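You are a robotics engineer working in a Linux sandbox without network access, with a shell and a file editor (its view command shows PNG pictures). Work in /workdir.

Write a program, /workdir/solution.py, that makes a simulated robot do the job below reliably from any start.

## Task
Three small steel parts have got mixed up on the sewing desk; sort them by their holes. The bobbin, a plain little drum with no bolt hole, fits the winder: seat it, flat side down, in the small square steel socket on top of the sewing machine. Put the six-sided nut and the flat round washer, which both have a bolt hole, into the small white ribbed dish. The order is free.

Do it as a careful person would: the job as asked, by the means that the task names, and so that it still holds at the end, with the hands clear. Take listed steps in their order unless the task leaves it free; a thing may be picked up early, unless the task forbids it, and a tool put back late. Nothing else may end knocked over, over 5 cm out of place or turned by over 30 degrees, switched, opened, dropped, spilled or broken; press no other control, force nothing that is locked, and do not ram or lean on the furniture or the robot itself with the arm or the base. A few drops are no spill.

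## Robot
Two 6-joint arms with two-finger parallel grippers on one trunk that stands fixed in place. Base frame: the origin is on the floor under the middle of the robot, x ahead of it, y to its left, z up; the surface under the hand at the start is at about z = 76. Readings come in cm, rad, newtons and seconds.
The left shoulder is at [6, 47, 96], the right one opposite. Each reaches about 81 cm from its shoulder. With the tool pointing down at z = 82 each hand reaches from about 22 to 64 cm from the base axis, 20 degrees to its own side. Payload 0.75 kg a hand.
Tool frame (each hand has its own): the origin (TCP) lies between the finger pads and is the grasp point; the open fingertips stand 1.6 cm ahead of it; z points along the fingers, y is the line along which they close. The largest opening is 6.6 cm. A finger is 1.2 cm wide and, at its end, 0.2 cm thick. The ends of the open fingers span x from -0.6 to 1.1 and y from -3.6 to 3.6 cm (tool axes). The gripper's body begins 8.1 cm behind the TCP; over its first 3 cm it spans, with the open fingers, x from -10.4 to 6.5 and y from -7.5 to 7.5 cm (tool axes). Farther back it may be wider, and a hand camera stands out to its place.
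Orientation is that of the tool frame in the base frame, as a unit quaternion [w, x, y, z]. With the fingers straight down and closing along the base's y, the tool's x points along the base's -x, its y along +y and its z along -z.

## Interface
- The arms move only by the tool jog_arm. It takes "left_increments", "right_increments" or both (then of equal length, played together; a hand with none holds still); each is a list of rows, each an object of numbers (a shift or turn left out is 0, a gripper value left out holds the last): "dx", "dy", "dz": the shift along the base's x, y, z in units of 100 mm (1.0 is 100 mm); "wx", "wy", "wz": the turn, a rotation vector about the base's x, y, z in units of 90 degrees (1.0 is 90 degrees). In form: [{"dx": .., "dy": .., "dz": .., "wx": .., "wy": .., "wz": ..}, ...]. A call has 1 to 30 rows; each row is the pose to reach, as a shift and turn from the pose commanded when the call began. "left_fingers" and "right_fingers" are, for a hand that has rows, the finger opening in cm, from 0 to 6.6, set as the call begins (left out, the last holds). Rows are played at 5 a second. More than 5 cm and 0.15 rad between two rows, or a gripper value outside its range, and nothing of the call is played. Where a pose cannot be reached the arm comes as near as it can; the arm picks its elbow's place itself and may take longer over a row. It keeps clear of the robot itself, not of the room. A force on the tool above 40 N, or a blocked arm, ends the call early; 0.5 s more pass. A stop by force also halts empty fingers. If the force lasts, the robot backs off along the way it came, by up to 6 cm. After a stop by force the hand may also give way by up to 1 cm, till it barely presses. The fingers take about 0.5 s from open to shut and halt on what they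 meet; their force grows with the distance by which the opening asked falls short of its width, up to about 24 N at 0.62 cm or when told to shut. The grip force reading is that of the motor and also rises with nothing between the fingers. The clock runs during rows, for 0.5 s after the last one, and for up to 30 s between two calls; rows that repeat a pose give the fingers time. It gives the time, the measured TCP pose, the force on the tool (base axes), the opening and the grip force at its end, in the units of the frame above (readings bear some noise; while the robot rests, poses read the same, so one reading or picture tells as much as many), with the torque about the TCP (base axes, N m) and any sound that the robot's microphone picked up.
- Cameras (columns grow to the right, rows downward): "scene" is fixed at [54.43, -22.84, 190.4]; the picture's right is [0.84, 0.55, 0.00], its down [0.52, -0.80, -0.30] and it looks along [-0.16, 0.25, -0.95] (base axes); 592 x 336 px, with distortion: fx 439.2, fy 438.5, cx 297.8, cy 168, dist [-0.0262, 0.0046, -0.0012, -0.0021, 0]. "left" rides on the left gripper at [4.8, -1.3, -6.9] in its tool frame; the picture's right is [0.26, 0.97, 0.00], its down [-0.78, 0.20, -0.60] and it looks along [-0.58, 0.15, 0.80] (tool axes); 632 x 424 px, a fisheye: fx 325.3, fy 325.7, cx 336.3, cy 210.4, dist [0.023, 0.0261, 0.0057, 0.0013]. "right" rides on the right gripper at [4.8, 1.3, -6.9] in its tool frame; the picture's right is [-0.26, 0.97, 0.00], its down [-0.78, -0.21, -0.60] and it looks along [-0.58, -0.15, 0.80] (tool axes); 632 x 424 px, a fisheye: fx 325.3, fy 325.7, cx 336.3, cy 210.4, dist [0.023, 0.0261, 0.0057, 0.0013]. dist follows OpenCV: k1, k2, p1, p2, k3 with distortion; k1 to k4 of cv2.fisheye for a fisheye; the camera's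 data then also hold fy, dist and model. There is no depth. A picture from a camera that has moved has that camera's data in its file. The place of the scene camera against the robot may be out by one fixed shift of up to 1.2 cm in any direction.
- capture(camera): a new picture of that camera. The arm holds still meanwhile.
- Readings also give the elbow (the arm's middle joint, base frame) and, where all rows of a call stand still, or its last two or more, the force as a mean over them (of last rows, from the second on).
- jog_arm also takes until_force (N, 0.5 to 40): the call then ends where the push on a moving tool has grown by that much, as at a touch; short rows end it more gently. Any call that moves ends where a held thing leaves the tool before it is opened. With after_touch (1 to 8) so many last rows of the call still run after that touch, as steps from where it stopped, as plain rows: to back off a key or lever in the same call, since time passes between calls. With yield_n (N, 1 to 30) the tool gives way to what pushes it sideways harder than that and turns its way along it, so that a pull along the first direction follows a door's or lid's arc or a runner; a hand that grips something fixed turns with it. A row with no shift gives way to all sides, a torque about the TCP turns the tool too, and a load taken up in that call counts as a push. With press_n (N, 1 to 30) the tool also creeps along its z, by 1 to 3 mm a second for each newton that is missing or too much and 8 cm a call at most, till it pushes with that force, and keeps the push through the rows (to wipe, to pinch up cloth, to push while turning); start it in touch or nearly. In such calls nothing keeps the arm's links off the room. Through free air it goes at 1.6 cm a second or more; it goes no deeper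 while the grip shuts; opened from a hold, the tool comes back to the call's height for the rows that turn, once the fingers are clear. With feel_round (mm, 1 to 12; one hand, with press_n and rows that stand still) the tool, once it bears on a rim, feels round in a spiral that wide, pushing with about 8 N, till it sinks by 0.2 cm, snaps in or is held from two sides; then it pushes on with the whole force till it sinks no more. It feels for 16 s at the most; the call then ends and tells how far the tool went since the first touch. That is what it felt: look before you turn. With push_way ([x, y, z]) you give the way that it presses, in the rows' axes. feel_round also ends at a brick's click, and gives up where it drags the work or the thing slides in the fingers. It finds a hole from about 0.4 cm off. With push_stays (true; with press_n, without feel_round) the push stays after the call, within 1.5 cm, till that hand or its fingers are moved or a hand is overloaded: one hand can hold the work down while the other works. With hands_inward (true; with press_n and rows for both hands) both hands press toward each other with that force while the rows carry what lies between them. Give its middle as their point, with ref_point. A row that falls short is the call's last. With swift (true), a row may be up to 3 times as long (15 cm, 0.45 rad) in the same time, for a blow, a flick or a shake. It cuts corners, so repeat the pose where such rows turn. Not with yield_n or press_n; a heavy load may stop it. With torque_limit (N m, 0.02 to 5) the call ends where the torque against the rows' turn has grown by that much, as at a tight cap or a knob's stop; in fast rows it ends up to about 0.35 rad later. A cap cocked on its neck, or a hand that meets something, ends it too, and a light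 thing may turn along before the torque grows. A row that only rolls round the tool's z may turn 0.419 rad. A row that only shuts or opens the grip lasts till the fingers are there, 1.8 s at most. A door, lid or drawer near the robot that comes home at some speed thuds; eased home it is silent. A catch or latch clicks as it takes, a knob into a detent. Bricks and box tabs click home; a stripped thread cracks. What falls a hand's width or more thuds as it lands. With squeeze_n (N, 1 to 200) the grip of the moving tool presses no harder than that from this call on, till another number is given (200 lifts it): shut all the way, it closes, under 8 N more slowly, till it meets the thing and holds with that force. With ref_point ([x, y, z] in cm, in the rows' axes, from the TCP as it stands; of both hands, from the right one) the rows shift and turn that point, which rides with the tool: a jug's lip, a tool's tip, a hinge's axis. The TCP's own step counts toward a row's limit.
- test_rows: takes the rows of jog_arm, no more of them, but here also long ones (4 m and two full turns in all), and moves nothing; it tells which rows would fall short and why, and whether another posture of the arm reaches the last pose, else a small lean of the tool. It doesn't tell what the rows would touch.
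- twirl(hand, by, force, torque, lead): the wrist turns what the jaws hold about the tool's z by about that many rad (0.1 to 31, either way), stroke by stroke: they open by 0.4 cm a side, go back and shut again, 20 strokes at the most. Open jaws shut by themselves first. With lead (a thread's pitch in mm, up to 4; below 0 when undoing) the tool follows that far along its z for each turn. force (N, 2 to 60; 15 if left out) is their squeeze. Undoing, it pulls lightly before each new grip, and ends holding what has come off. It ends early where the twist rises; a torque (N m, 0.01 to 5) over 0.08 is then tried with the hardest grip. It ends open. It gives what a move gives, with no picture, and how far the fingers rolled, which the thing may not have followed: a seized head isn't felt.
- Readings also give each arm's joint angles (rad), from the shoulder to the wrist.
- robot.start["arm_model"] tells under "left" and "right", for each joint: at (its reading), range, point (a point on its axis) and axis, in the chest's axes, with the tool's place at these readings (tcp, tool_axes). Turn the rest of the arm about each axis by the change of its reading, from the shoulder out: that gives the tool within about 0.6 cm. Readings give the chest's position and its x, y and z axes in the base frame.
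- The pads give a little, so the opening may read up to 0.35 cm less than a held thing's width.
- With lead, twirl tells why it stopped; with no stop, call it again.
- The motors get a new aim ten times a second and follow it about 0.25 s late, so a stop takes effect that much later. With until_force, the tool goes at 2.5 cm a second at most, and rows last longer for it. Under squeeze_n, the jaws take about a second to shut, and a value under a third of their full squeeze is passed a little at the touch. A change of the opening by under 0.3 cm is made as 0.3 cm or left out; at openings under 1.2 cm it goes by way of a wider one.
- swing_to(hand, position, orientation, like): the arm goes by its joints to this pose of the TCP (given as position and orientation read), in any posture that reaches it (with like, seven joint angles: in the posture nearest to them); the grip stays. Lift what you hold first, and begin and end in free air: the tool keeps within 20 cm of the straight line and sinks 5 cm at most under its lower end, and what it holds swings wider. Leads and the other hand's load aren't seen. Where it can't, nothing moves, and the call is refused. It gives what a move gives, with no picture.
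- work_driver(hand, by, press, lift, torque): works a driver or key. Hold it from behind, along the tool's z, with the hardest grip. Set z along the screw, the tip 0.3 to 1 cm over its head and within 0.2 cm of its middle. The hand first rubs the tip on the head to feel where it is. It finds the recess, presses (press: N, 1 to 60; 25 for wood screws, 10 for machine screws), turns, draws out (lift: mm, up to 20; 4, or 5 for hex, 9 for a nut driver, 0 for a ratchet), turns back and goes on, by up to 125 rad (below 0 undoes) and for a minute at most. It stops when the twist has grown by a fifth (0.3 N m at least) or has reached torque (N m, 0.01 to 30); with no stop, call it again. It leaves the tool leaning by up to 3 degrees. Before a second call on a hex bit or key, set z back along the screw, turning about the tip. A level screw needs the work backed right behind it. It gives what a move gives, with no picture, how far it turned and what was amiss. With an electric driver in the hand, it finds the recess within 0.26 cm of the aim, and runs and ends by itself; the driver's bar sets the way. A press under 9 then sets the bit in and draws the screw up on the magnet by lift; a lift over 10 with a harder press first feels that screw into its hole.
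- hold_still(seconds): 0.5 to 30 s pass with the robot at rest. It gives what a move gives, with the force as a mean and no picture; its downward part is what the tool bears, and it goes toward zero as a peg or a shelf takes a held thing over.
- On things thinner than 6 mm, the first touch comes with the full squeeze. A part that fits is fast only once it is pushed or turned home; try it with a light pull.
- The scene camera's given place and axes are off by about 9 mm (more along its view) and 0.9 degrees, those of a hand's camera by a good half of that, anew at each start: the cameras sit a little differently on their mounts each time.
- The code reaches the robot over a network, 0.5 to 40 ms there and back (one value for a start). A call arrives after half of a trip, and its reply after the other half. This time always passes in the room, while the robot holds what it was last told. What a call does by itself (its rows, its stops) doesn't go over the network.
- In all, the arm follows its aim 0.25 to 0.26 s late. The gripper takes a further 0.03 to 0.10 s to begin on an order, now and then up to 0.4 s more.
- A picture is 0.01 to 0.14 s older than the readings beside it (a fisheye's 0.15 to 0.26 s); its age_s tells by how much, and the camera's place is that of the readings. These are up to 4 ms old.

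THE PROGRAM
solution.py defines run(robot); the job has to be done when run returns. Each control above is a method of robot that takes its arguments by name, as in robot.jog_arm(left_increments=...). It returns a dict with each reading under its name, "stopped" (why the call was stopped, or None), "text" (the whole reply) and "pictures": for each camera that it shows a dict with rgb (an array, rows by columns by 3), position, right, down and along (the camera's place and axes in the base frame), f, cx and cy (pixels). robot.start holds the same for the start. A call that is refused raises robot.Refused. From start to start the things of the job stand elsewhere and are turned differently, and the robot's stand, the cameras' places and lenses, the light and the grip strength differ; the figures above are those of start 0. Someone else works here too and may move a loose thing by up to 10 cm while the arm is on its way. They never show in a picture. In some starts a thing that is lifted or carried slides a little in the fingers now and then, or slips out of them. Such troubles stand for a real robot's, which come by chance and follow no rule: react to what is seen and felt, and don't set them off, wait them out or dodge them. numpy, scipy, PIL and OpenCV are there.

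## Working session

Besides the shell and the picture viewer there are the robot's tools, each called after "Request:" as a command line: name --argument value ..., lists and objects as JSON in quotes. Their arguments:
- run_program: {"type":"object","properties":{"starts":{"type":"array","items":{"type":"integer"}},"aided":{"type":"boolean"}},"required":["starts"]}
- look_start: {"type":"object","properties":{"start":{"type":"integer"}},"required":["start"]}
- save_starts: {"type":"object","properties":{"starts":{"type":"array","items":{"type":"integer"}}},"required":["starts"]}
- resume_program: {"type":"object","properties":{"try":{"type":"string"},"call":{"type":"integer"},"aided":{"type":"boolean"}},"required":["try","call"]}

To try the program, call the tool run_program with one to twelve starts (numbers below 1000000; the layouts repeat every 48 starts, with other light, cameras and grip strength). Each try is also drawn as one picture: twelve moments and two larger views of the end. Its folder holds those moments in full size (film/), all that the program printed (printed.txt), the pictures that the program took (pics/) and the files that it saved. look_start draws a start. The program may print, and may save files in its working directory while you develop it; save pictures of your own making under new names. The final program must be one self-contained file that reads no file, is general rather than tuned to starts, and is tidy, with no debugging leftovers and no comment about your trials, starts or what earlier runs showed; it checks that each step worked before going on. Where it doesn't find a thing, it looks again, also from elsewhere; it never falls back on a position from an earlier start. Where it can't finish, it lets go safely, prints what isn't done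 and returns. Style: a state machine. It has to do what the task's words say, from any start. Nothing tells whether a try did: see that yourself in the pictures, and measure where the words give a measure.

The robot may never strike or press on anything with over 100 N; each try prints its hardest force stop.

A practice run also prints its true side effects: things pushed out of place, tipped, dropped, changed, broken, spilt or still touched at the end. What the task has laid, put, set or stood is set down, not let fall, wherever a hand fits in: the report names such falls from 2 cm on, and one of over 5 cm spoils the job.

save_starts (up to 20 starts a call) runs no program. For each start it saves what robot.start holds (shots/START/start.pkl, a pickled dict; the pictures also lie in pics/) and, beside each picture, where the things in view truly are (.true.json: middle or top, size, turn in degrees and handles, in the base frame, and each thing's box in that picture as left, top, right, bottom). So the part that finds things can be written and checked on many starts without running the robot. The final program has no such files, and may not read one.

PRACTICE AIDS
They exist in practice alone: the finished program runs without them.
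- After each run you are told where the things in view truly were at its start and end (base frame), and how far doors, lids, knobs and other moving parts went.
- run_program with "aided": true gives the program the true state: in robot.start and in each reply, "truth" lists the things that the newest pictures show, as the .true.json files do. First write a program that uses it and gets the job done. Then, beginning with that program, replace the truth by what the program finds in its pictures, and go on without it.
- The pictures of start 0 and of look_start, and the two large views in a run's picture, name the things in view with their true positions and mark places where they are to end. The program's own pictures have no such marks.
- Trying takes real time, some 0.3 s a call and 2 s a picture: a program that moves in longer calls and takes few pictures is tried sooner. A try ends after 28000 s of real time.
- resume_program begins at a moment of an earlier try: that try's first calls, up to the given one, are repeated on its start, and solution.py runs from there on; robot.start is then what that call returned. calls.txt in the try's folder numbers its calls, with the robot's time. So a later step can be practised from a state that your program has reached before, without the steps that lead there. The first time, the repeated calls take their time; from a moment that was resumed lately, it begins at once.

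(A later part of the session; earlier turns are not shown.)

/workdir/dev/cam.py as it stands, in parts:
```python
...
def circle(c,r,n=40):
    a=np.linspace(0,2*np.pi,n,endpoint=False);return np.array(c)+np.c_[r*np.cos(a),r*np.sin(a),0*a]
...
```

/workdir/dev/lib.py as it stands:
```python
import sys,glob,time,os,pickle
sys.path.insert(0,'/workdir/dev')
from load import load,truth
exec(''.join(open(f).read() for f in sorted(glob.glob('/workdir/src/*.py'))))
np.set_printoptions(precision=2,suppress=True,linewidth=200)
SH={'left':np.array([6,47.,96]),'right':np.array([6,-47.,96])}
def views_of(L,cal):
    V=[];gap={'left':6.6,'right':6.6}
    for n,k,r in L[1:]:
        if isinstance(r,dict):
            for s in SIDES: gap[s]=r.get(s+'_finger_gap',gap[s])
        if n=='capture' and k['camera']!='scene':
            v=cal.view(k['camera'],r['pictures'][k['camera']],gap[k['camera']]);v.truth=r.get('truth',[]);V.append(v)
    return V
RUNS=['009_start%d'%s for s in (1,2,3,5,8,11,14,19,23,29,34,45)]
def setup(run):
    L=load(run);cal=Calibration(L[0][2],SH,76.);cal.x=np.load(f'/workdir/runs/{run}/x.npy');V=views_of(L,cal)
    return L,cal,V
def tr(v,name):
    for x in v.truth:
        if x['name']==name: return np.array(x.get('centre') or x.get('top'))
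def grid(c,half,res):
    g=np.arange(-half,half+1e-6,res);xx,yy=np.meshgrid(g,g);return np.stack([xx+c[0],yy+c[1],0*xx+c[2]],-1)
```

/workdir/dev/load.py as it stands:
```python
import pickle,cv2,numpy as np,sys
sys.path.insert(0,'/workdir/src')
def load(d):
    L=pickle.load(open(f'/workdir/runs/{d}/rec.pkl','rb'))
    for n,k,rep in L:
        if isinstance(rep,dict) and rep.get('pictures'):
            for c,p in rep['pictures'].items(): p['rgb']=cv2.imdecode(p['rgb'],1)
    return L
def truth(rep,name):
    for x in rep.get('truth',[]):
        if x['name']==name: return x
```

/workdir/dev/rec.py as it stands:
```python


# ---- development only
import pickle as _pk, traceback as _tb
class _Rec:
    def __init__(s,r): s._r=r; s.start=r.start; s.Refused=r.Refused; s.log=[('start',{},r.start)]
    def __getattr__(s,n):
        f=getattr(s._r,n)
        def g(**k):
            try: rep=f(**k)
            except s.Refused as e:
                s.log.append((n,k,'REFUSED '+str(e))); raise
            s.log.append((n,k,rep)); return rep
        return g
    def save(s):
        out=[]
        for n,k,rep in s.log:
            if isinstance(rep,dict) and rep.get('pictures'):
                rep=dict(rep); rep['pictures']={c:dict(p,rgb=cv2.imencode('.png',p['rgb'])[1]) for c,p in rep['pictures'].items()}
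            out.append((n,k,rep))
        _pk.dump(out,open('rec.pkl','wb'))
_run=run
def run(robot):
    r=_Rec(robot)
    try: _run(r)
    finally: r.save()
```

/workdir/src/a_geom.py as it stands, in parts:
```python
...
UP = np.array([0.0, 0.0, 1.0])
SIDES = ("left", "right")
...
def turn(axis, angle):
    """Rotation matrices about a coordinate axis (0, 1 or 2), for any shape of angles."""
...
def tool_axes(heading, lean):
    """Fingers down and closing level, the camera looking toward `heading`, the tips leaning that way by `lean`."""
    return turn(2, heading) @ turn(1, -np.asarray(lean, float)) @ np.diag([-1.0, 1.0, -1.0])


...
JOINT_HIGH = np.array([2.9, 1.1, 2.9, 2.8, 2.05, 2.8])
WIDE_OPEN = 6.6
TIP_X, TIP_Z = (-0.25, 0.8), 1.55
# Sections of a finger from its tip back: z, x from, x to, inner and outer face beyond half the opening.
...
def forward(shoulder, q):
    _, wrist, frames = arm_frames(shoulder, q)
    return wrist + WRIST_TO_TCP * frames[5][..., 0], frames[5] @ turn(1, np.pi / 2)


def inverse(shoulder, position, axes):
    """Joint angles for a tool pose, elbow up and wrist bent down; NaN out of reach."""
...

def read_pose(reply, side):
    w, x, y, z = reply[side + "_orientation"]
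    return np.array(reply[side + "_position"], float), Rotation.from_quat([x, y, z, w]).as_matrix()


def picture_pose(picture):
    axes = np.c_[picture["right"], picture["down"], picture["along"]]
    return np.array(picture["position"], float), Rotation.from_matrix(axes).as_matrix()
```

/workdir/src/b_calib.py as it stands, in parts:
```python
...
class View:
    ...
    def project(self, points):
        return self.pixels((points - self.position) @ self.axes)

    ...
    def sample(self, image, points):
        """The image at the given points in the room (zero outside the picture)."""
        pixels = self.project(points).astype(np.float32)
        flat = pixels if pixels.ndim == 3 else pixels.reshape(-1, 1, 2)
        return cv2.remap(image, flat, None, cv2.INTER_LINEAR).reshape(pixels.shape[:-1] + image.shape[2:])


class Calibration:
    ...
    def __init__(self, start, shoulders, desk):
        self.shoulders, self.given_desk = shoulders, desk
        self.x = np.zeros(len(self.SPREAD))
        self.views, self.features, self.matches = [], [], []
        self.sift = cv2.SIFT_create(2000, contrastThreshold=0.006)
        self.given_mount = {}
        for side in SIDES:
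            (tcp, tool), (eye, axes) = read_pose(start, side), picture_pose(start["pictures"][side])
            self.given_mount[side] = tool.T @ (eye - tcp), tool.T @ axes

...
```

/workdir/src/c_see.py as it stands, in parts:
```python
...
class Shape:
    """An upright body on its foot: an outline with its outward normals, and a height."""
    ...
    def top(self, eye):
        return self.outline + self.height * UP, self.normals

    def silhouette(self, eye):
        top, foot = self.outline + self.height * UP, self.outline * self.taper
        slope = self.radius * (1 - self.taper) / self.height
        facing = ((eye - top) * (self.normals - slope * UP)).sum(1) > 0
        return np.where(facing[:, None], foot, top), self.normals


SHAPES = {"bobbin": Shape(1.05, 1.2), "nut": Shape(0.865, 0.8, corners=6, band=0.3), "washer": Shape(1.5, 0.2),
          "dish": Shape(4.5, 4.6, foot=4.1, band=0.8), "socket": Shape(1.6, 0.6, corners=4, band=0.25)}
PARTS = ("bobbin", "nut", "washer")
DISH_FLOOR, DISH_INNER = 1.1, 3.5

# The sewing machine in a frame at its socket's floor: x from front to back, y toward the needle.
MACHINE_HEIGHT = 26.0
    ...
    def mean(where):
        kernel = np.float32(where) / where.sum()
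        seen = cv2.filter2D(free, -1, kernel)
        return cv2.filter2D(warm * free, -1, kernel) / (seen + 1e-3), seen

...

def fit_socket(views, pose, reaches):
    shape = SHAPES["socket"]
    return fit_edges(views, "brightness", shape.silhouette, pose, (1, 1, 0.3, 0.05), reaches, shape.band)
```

View /workdir/pics/m0.png

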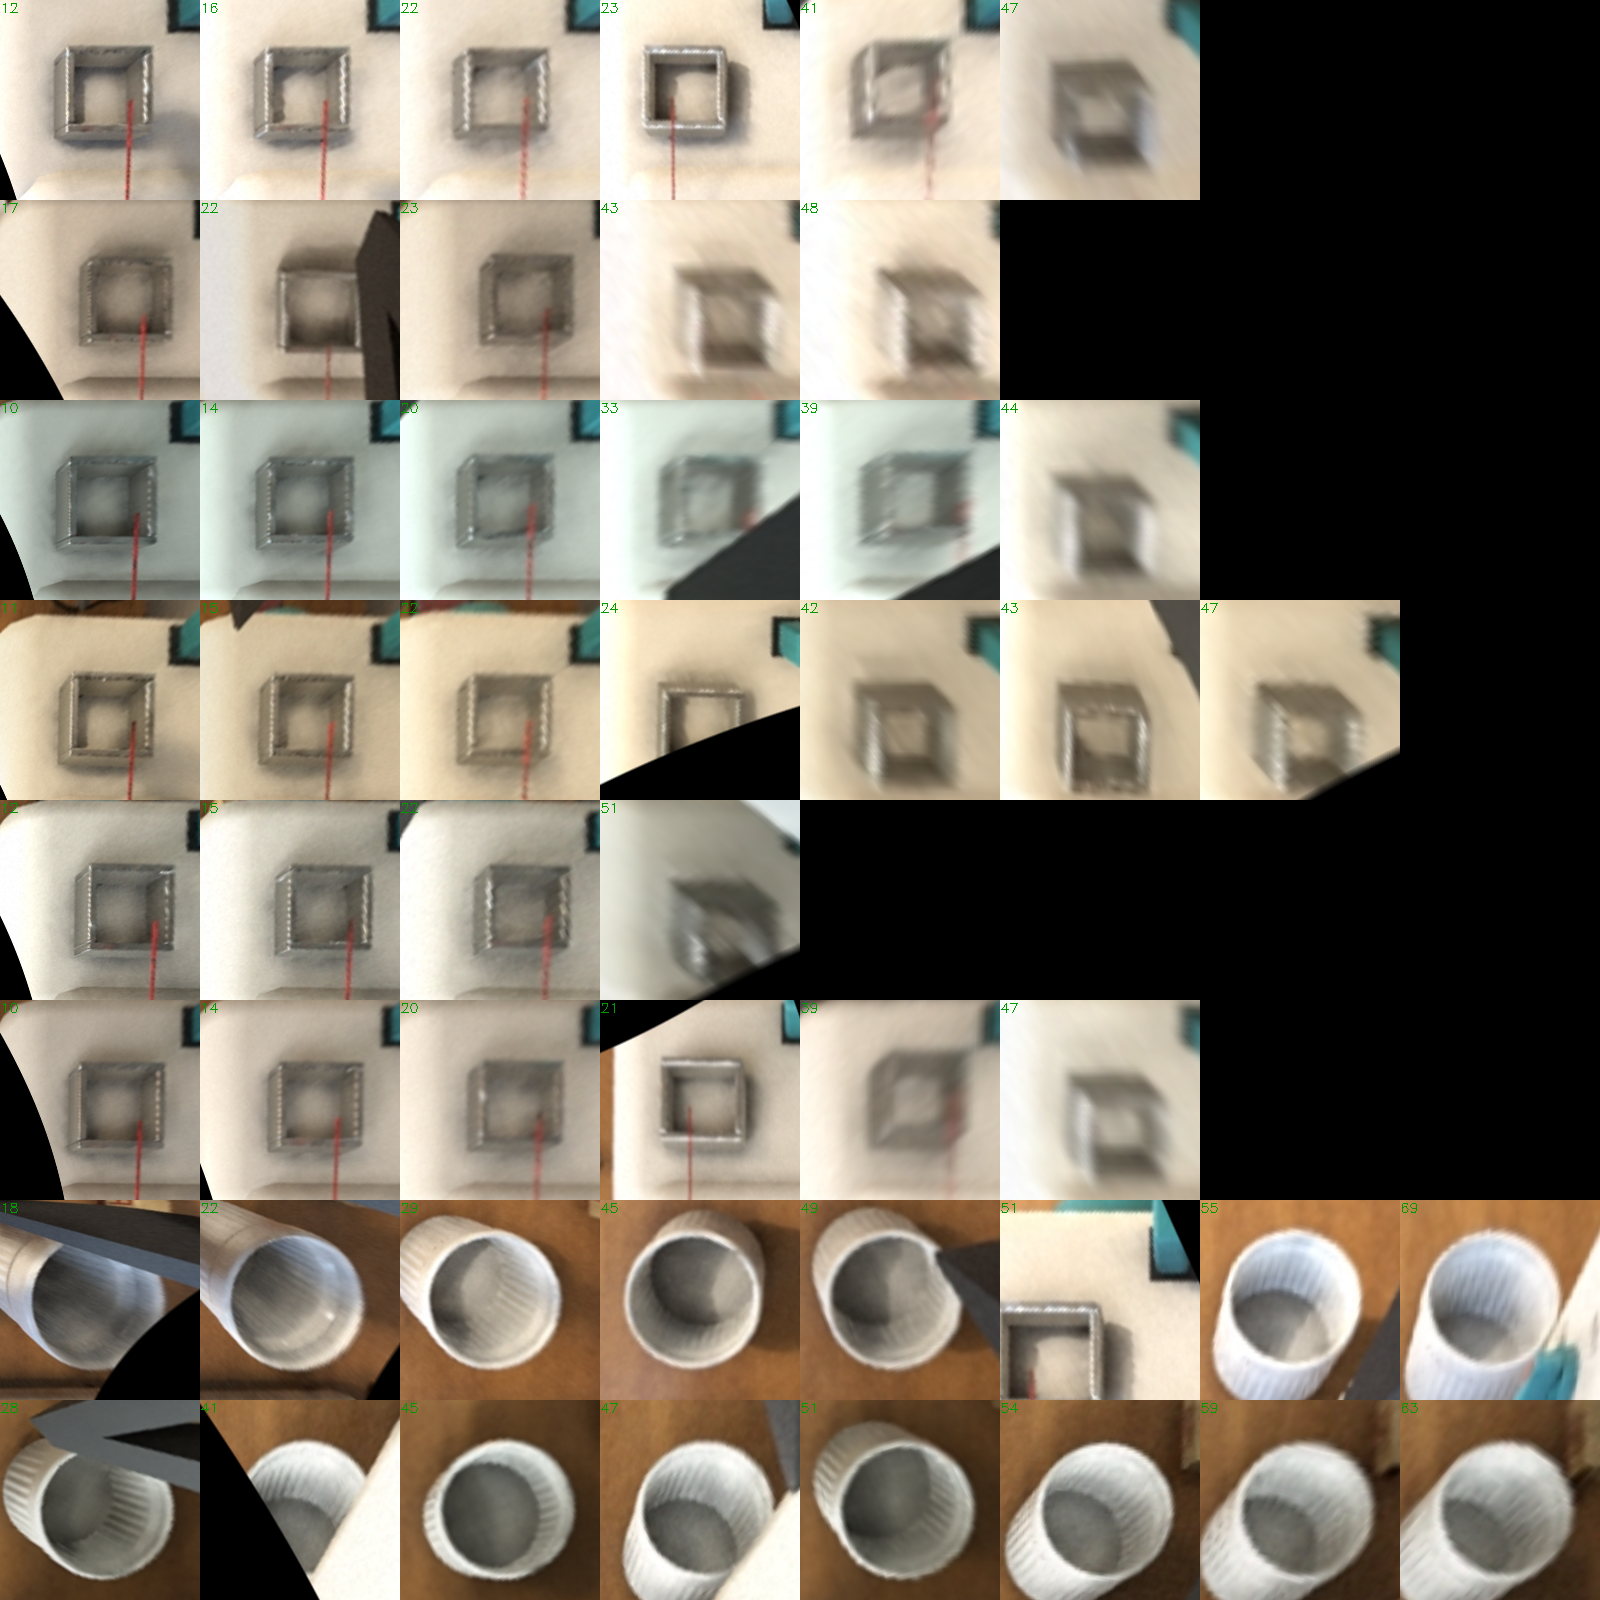

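```bash
cd /workdir/dev && cat > tsock.py <<'EOF'
from lib import *
tiles=[]
for run in ['009_start%d'%s for s in (3,5,8,11,14,29,34)]:
    L,cal,V=setup(run)
    P=[tr(v,'bobbin winder seat') for v in V if tr(v,'bobbin winder seat') is not None][0]
    pose=np.r_[P[:2]+{3:(-.3,0),5:(.6,.1),8:(-.2,.2),11:(.3,.5),14:(-.1,1),29:(.1,.7),34:(.2,.4)}[int(run[9:])],cal.desk+26,0]
    C=[v for v in V if v.side=='left'][-3:]
    for v in C:
        k=int(0.45*v.focal[0]/np.linalg.norm(v.position-P))|1
        v.brightness=cv2.morphologyEx(cv2.GaussianBlur(v.brightness,None,.7),cv2.MORPH_OPEN,cv2.getStructuringElement(cv2.MORPH_ELLIPSE,(k,k)))
    p2,s2,z2=fit_socket(C,pose,(.5,.3,.15,.1));print(run,p2[:2]-P[:2],'%.2f %.1f s %.2f %.2f'%(p2[2]-cal.desk,np.degrees(p2[3]),s2,z2),[ (fit_socket([c],p2,(.15,.1))[0]-p2)[:3] for c in C])
    v=C[-1];c=v.project(p2[:3]).astype(int)-[75,60];c=np.maximum(c,0)
    for im in (v.rgb[...,::-1],cv2.cvtColor(np.uint8(np.clip(np.exp(v.brightness)-10,0,255)),8)):
        tl=cv2.resize(im[c[1]:c[1]+110,c[0]:c[0]+150],None,fx=3,fy=3,interpolation=cv2.INTER_CUBIC)
        for u in v.project(p2[:3]+SHAPES['socket'].silhouette((v.position-p2[:3])@turn(2,p2[3]))[0]@turn(2,p2[3]).T): cv2.circle(tl,tuple(np.int32((u-c+.5)*3)),1,(0,255,0),-1)
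        tiles.append(tl)
tiles+=[0*tiles[0]]*(-len(tiles)%4)
cv2.imwrite('../pics/m0.png',np.vstack([np.hstack(tiles[i:i+4]) for i in range(0,len(tiles),4)]))
EOF
python3 tsock.py
```

```text
009_start3 [-0.43  0.16] 26.14 -0.1 s 0.74 0.35 [array([ 0.  , -0.02, -0.03]), array([-0.11,  0.07,  0.11]), array([ 0.06, -0.04, -0.04])]
009_start5 [ 0.79 -0.25] 25.94 -0.2 s 0.57 0.37 [array([ 0.1 ,  0.09, -0.12]), array([-0.01, -0.03,  0.  ]), array([-0.01,  0.02,  0.02])]
009_start8 [-0.21 -0.17] 26.01 0.3 s 0.46 0.24 [array([ 0.  ,  0.04, -0.  ]), array([-0.01, -0.05,  0.  ]), array([ 0.01,  0.01, -0.  ])]
009_start11 [0.18 0.59] 26.09 0.4 s 0.83 0.31 [array([ 0.05, -0.03, -0.04]), array([-0.02,  0.03,  0.02]), array([-0.  , -0.01,  0.  ])]
009_start14 [0.08 0.96] 25.76 0.7 s 0.79 0.35 [array([-0.01, -0.04, -0.02]), array([-0.  ,  0.03,  0.03]), array([-0.  ,  0.04, -0.01])]
009_start29 [0.59 0.64] 25.95 0.9 s 0.72 0.30 [array([-0.04,  0.03,  0.01]), array([ 0.02,  0.02, -0.01]), array([ 0.01, -0.03, -0.01])]
009_start34 [0.29 0.52] 25.97 0.7 s 0.81 0.27 [array([ 0.  , -0.04, -0.02]), array([-0.  , -0.01, -0.  ]), array([-0.01,  0.04,  0.03])]
```

View /workdir/pics/m0.png

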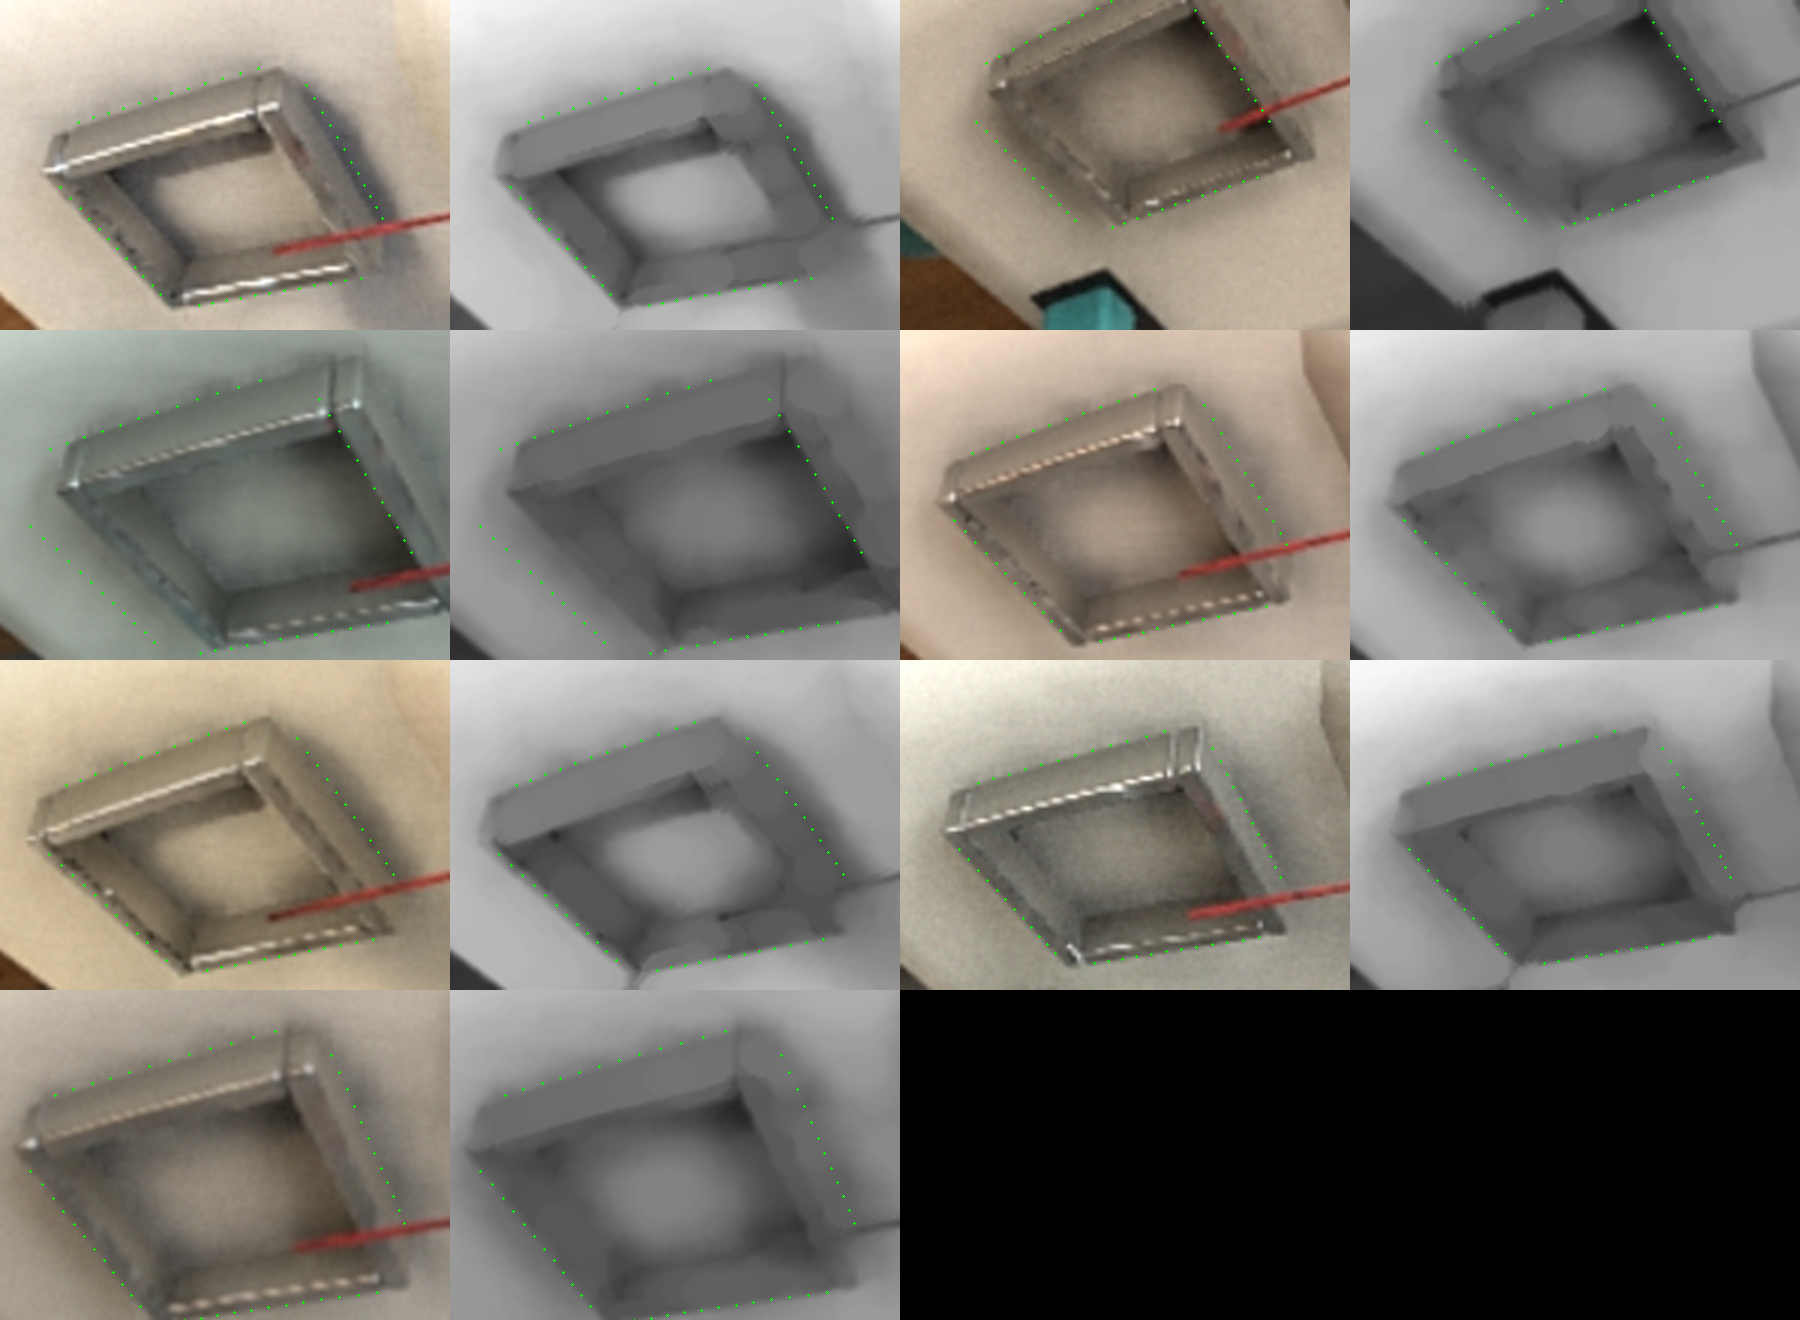

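```bash
cd /workdir && python3 - <<'EOF'
p='/workdir/src/c_see.py';s=open(p).read()
i=s.index('def fit_socket')
s=s[:i]+'''def fit_socket(views, pose, reach, depth, cell=0.02):
    """Lays the inner and outer lines of the socket's rim on the pictures' edges. Returns the pose and their strength."""
    rot, shifts = turn(2, pose[3]), np.arange(-reach, reach + cell / 2, cell)
    ticks, length = np.arange(-reach - 2, reach + 2, cell), np.linspace(-1, 1, 25) * max(1.2 - reach, 0.6)
    lines = np.array([-SOCKET_OUTER, -SOCKET_INNER, SOCKET_INNER, SOCKET_OUTER])
    best = pose, 0.0
    for lift in np.arange(-depth, depth + 0.01, 0.04):
        centre, totals = pose[:3] + (SOCKET_WALL + lift) * UP, []
        for across, along in (rot.T[:2], rot.T[1::-1]):
            points = centre + ticks[:, None, None] * across + length[:, None] * along
            total = 0
            for view in views:
                profile = view.sample(view.brightness, points).mean(1)
                seen = ndimage.minimum_filter1d(view.sample(view.free, points).min(1), 9)
                edge = np.abs(ndimage.gaussian_filter1d(profile, 0.02 / cell, order=1)) / cell * seen
                edge = np.sqrt(ndimage.gaussian_filter1d(edge, 0.05 / cell))
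                total = total + np.interp(shifts[:, None] + lines, ticks, edge).mean(1) / len(views)
            totals.append(total)
        strength = np.mean(np.max(totals, 1))
        if strength > best[1]:
            best = pose + np.r_[rot @ np.r_[shifts[np.argmax(totals, 1)], lift], 0], strength
    return best
'''
s=s.replace(''', "socket": Shape(1.6, 0.6, corners=4, band=0.25)}''','}')
s=s.replace("DISH_FLOOR, DISH_INNER = 1.1, 3.5\n","DISH_FLOOR, DISH_INNER = 1.1, 3.5\nSOCKET_INNER, SOCKET_OUTER, SOCKET_WALL = 1.3, 1.6, 0.6\n")
open(p,'w').write(s)
EOF
cd dev && cat > tsock.py <<'EOF'
from lib import *
from cam import poly
tiles=[]
for run in ['009_start%d'%s for s in (3,5,8,11,14,29,34)]:
    L,cal,V=setup(run)
    P=[tr(v,'bobbin winder seat') for v in V if tr(v,'bobbin winder seat') is not None][0]
    pose=np.r_[P[:2]+{3:(-.3,0),5:(.6,.1),8:(-.2,.2),11:(.3,.5),14:(-.1,1),29:(.1,.7),34:(.2,.4)}[int(run[9:])],cal.desk+26,0]
    C=[v for v in V if v.side=='left'][-3:]
    p1,s=fit_socket(C,pose+[.4,-.4,0,0],1.,.3)
    p2,s=fit_socket(C,p1,.3,.2);print(run,p1[:2]-P[:2],p2[:2]-P[:2],'%.2f s %.2f'%(p2[2]-cal.desk,s),[ (fit_socket([c],p2,.3,0)[0]-p2)[:2] for c in C],'off %.2f'%fit_socket(C,p2+[0,-3.5,0,0],.3,.2)[1])
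    v=C[-1];c=v.project(p2[:3]).astype(int)-[75,60];c=np.maximum(c,0)
    tl=cv2.resize(v.rgb[c[1]:c[1]+110,c[0]:c[0]+150,::-1],None,fx=3,fy=3,interpolation=cv2.INTER_CUBIC)
    for r in (1.3,1.6):
        for u in v.project(p2[:3]+Shape(r,.6,4).top(0)[0]@turn(2,p2[3]).T): cv2.circle(tl,tuple(np.int32((u-c+.5)*3)),1,(0,255,0),-1)
    tiles.append(tl)
tiles+=[0*tiles[0]]*(-len(tiles)%4)
cv2.imwrite('../pics/m0.png',np.vstack([np.hstack(tiles[i:i+4]) for i in range(0,len(tiles),4)]))
EOF
python3 tsock.py
```

```text
009_start3 [-0.28 -0.02] [-0.26 -0.02] 25.98 s 1.22 [array([-0.16,  0.  ]), array([-0.04, -0.02]), array([0.  , 0.02])] off 0.46
009_start5 [0.8  0.26] [0.74 0.  ] 26.06 s 0.95 [array([-0.02,  0.28]), array([0.02, 0.28]), array([-0.02,  0.  ])] off 0.53
009_start8 [-0.26  0.44] [-0.1   0.36] 25.94 s 0.96 [array([ 0.02, -0.12]), array([0., 0.]), array([0.  , 0.02])] off 0.50
009_start11 [0.34 0.5 ] [0.46 0.38] 25.82 s 1.01 [array([ 0.04, -0.04]), array([-0.02,  0.04]), array([0.02, 0.02])] off 0.46
009_start14 [0.08 0.88] [0.08 0.88] 25.74 s 1.18 [array([-0.12, -0.02]), array([0.02, 0.02]), array([0.02, 0.  ])] off 0.47
009_start29 [0.7  0.58] [0.82 0.52] 25.78 s 1.21 [array([-0.2,  0. ]), array([0., 0.]), array([ 0.  , -0.02])] off 0.53
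009_start34 [0.  0.6] [-0.2   0.64] 26.38 s 0.97 [array([-0.02,  0.04]), array([ 0.  , -0.22]), array([ 0.02, -0.02])] off 0.45
```

View /workdir/pics/m0.png

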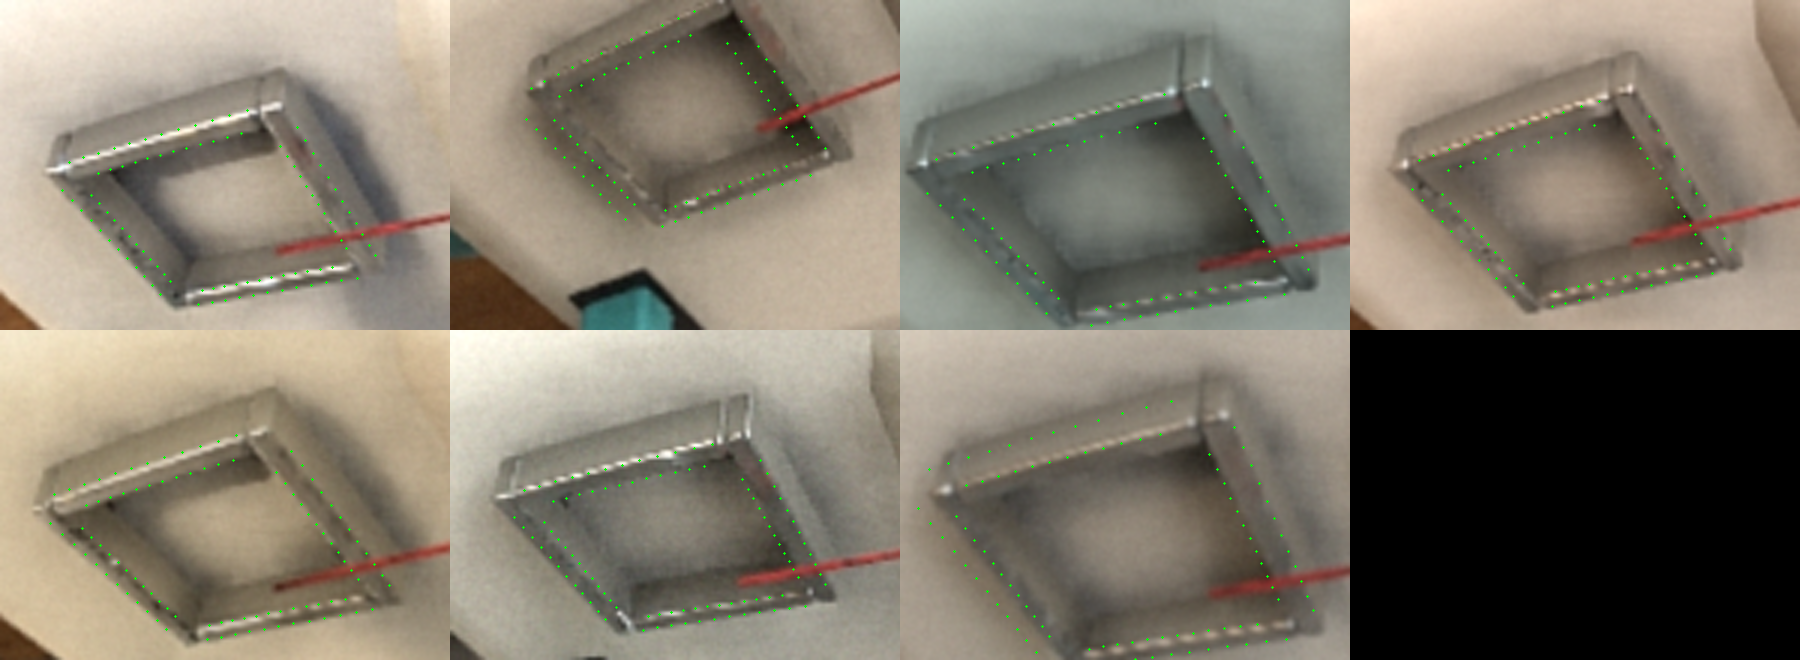

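```bash
cd /workdir && cat > /tmp/t.py <<'EOF'
import sys; sys.path.insert(0,'/workdir/dev')
from lib import *
L=load('009_start11')
for s in SIDES:
    A=np.array([np.array(r[s+'_joint angles'])[[0,1,3,4,5,6]] for n,k,r in L if n=='jog_arm']);B=np.array([inverse(SH[s],*read_pose(r,s)) for n,k,r in L if n=='jog_arm'])
    sg=np.sign((A*B).sum(0));print(s,sg,np.degrees(A*sg-B).mean(0),np.degrees(A*sg-B).std(0))
    P=np.array([r[s+'_position'] for n,k,r in L if n=='jog_arm']);print((forward(SH[s],A*sg)[0]-P).std(0),(forward(SH[s],A*sg)[0]-P).mean(0))
print(L[0][2]['arm_model']['left'])
print([k for k in L[0][2]])
EOF
python3 /tmp/t.py
```

```text
left [-1.  1.  1. -1.  1. -1.] [-0.06  0.03 -0.01 -0.01  0.04  0.04] [0.08 0.04 0.06 0.06 0.06 0.05]
[0.02 0.03 0.02] [-0.   -0.03 -0.  ]
right [1. 1. 1. 1. 1. 1.] [-0.02 -0.03 -0.01 -0.01  0.06 -0.06] [0.03 0.04 0.05 0.04 0.04 0.03]
[0.03 0.02 0.03] [-0.03 -0.01  0.02]
{'at': [0.00175, -0.3372, 0.0, 1.58703, -0.00052, 1.89909, 0.00244], 'range': [[-3.05433, 3.05433], [-1.81514, 1.22173], [0.0, 0.0], [0.03491, 3.10669], [-3.05433, 3.05433], [-1.8326, 2.19911], [-3.05433, 3.05433]], 'point': [[6.0, 47.0, -4.81], [6.0, 47.0, 0.0], [6.0, 47.0, 0.0], [1.69, 47.01, 30.28], [20.67, 46.98, 36.59], [30.16, 46.96, 39.75], [30.08, 46.97, 29.27]], 'axis': [[0.0, 0.0, -1.0], [0.0017, 1.0, 0.0], [0.0, 0.0, 0.0], [0.0017, 1.0, 0.0], [-0.9489, 0.0016, -0.3155], [0.0015, 1.0, 0.0005], [0.0073, -0.0005, 1.0]], 'slides': [False, False, False, False, False, False, False], 'tcp': [30.02, 46.97, 19.77], 'tool_axes': [[-1.0, -0.0018, 0.0065], [-0.0018, 1.0, 0.0005], [-0.0065, 0.0005, -1.0]]}
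['stopped', 'text', 'time', 'left_position', 'left_orientation', 'left_force', 'left_ft_torque', 'left_finger_gap', 'left_gripper_force', 'left_joint angles', 'left_elbow', 'right_position', 'right_orientation', 'right_force', 'right_ft_torque', 'right_finger_gap', 'right_gripper_force', 'right_joint angles', 'right_elbow', 'chest position', 'chest axes', 'truth', 'pictures', 'arm_model']
```

```bash
cd /workdir && python3 - <<'EOF'
p='/workdir/src/a_geom.py';s=open(p).read()
i=s.index('def read_pose');j=s.index('def picture_pose')
s=s[:i]+'''def read_joints(reply, side):
    return np.delete(reply[side + "_joint angles"], 2) * JOINT_SENSE[side]


'''+s[j:]
s=s.replace('WIDE_OPEN = 6.6\n','JOINT_SENSE = {"left": np.array([-1, 1, 1, -1, 1, -1]), "right": np.ones(6)}\nWIDE_OPEN = 6.6\n')
open(p,'w').write(s)
p='/workdir/src/b_calib.py';s=open(p).read()
s=s.replace('''            (tcp, tool), (eye, axes) = read_pose(start, side), picture_pose(start["pictures"][side])
''','''            tcp, tool = forward(shoulders[side], read_joints(start, side))
            eye, axes = picture_pose(start["pictures"][side])
''')
open(p,'w').write(s)
EOF
cat > src/d_arm.py <<'EOF'


# ---------------------------------------------------------------- moving an arm

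class Setback(Exception):
    """A step did not work; the state machine looks again and takes it up anew."""


class Arm:
    """Moves one arm along joint paths. Each joint trails its order by a dead band, which is learnt and added."""

    def __init__(self, robot, side, shoulder):
        self.robot, self.side, self.shoulder = robot, side, shoulder
        self.band = np.radians([[-0.2, -1.7, -1.0, -0.3, -0.2, -0.2], [0.2, 0.5, 0.2, 0.3, 0.6, 0.2]])
        self.note(robot.start)
        self.order = self.q.copy()

    def note(self, reply):
        self.reply = reply
        self.q = read_joints(reply, self.side)
        self.gap = reply[self.side + "_finger_gap"]

    def rows(self, orders):
        (here, facing), (there, turned) = forward(self.shoulder, self.order), forward(self.shoulder, orders)
        steps = np.c_[(there - here) / 10, Rotation.from_matrix(turned @ facing.T).as_rotvec() / (np.pi / 2)]
        return [dict(zip(("dx", "dy", "dz", "wx", "wy", "wz"), map(float, step))) for step in steps]

    def lengths(self, path):
        """The steps of a joint path, in units of the longest row that is played."""
        return np.maximum(np.linalg.norm(np.diff(forward(self.shoulder, path)[0], axis=0), axis=1) / 4.5,
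                          np.linalg.norm(np.diff(path, axis=0), axis=1) / 0.1)

    def play(self, orders, **options):
        path = np.vstack([self.order, orders])
        pieces = np.ceil(self.lengths(path) + 1e-6).astype(int)
        orders = np.vstack([np.linspace(a, b, n + 1)[1:] for a, b, n in zip(path, path[1:], pieces)])
        for part in np.array_split(orders, -(-len(orders) // 30)):
            self.note(self.robot.jog_arm(**{self.side + "_increments": self.rows(part)}, **options))
            self.order = part[-1]
            if self.reply["stopped"] or "out of reach" in self.reply["text"]:
                self.order = self.q.copy()
                raise Setback(f"the {self.side} arm was stopped ({self.reply['stopped'] or 'out of reach'})")

    def follow(self, waypoints, pace=0.8, learn=True):
        """Eases through the joint waypoints; `pace` is the top speed as a share of the longest row."""
        start, path = self.q, np.vstack([self.q, waypoints])
        travelled = np.r_[0, np.cumsum(self.lengths(path) + 1e-9)]
        count = int(travelled[-1] / pace) + 5
        speeds = np.minimum(np.minimum(np.arange(1, count + 1), np.arange(count, 0, -1) ** 1.5 / 2), 4)
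        marks = np.cumsum(speeds) / speeds.sum() * travelled[-1]
        goals = np.stack([np.interp(marks, travelled, joint) for joint in path.T], 1)
        lead, way, turning, orders = self.order - start, np.zeros(6), start, []
        still = np.abs(path - start).max(0) < np.radians(0.06)
        for goal in np.where(still, start, goals):
            way = np.where(np.abs(goal - turning) > np.radians(0.05), np.sign(goal - turning), way)
            turning = np.where((goal - turning) * way > 0, goal, turning)
            lead = np.where(way > 0, self.band[1], np.where(way < 0, self.band[0], lead))
            orders.append(goal + lead)
        self.play(orders + orders[-1:] * 2)
        if learn:
            change = np.where(way == 0, 0, self.order - self.q - lead)
            far = np.abs(path - start).max(0) > np.radians(2)
            self.band += change * np.maximum([way < 0, way > 0], far)
EOF
cat > dev/exp1.py <<'EOF'


def run(robot):
    np.set_printoptions(precision=2,suppress=True,linewidth=200)
    rng=np.random.default_rng(0)
    side='right';sh=np.array([6,-47.,96]);arm=Arm(robot,side,sh)
    def swing():
        p,R=forward(sh,arm.q);x,y,z,w=Rotation.from_matrix(R).as_quat()
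        r=robot.swing_to(hand=side,position=[float(a) for a in p],orientation=[float(w),float(x),float(y),float(z)],like=list(arm.reply[side+'_joint angles']))
        arm.order=arm.q.copy();arm.note(r);return r
    r=swing();open('swing.txt','w').write(r['text']+str(list(r)))
    P=np.array([36,-14,108.])
    r=robot.test_rows(right_increments=[dict(dx=-1.0,dy=0,dz=-3.5)]);open('test.txt','w').write(str(r))
    r=robot.test_rows(right_increments=[dict(dx=.1),dict(dx=.2)]);open('test.txt','a').write('\n'+str(r))
    for nm,c,h,l in (('down',(42,-18,90),39,0),('lean',(52,-22,110),28,25),('flip',(52,-22,110),28+180+22,-28),('near',(31,-22,88),45,0)):
        R=tool_axes(np.radians(h),np.radians(l));c=np.array(c,float)
        if nm=='near': arm.follow([inverse(sh,c+[0,0,18],R)])
        t=inverse(sh,c+[0,0,6],R);arm.follow([t]);print(nm,np.degrees(t),'lag',np.degrees(arm.order-arm.q))
        for k in range(5):
            o=[]
            g=c+rng.uniform(-.5,.5,3)*[1,1,0]
            for goal,n in ((c+[0,0,4],1),(g+[0,0,1.5],4),(g,1)):
                for i in range(n):
                    here=forward(sh,arm.q)[0]
                    arm.follow(inverse(sh,np.linspace(here,goal,6)[1:],R),pace=.3)
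                    e=forward(sh,arm.q)[0]-goal;o.append('%.2f/%+.2f'%(np.hypot(*e[:2]),e[2]))
                o.append('|')
            print(' '.join(o))
        print(np.degrees(arm.band).ravel())
EOF
cat > build.sh <<'EOF'
#!/bin/bash
cd /workdir; cat src/*.py "$@" > solution.py
EOF
chmod +x build.sh; ./build.sh dev/exp1.py dev/rec.py; python3 - <<'EOF'
import sys; sys.path.insert(0,'/workdir/dev')
from lib import *
for nm,c,h,l in (('down',(42,-18,90),39,0),('lean',(52,-22,110),28,25),('flip',(52,-22,110),28+180+22,-28),('near',(31,-22,88),45,0)):
    print(np.degrees(inverse(SH['right'],np.array(c,float),tool_axes(np.radians(h),np.radians(l)))))
EOF
```

```text
[38.85 25.23 85.52 -0.   69.25 -0.15]
[28.62 16.75 63.48 -0.27 74.77  0.64]
[ 24.02  16.23  65.15  12.39  73.44 153.14]
[ 45.     8.8  115.17   0.    56.03  -0.  ]
```

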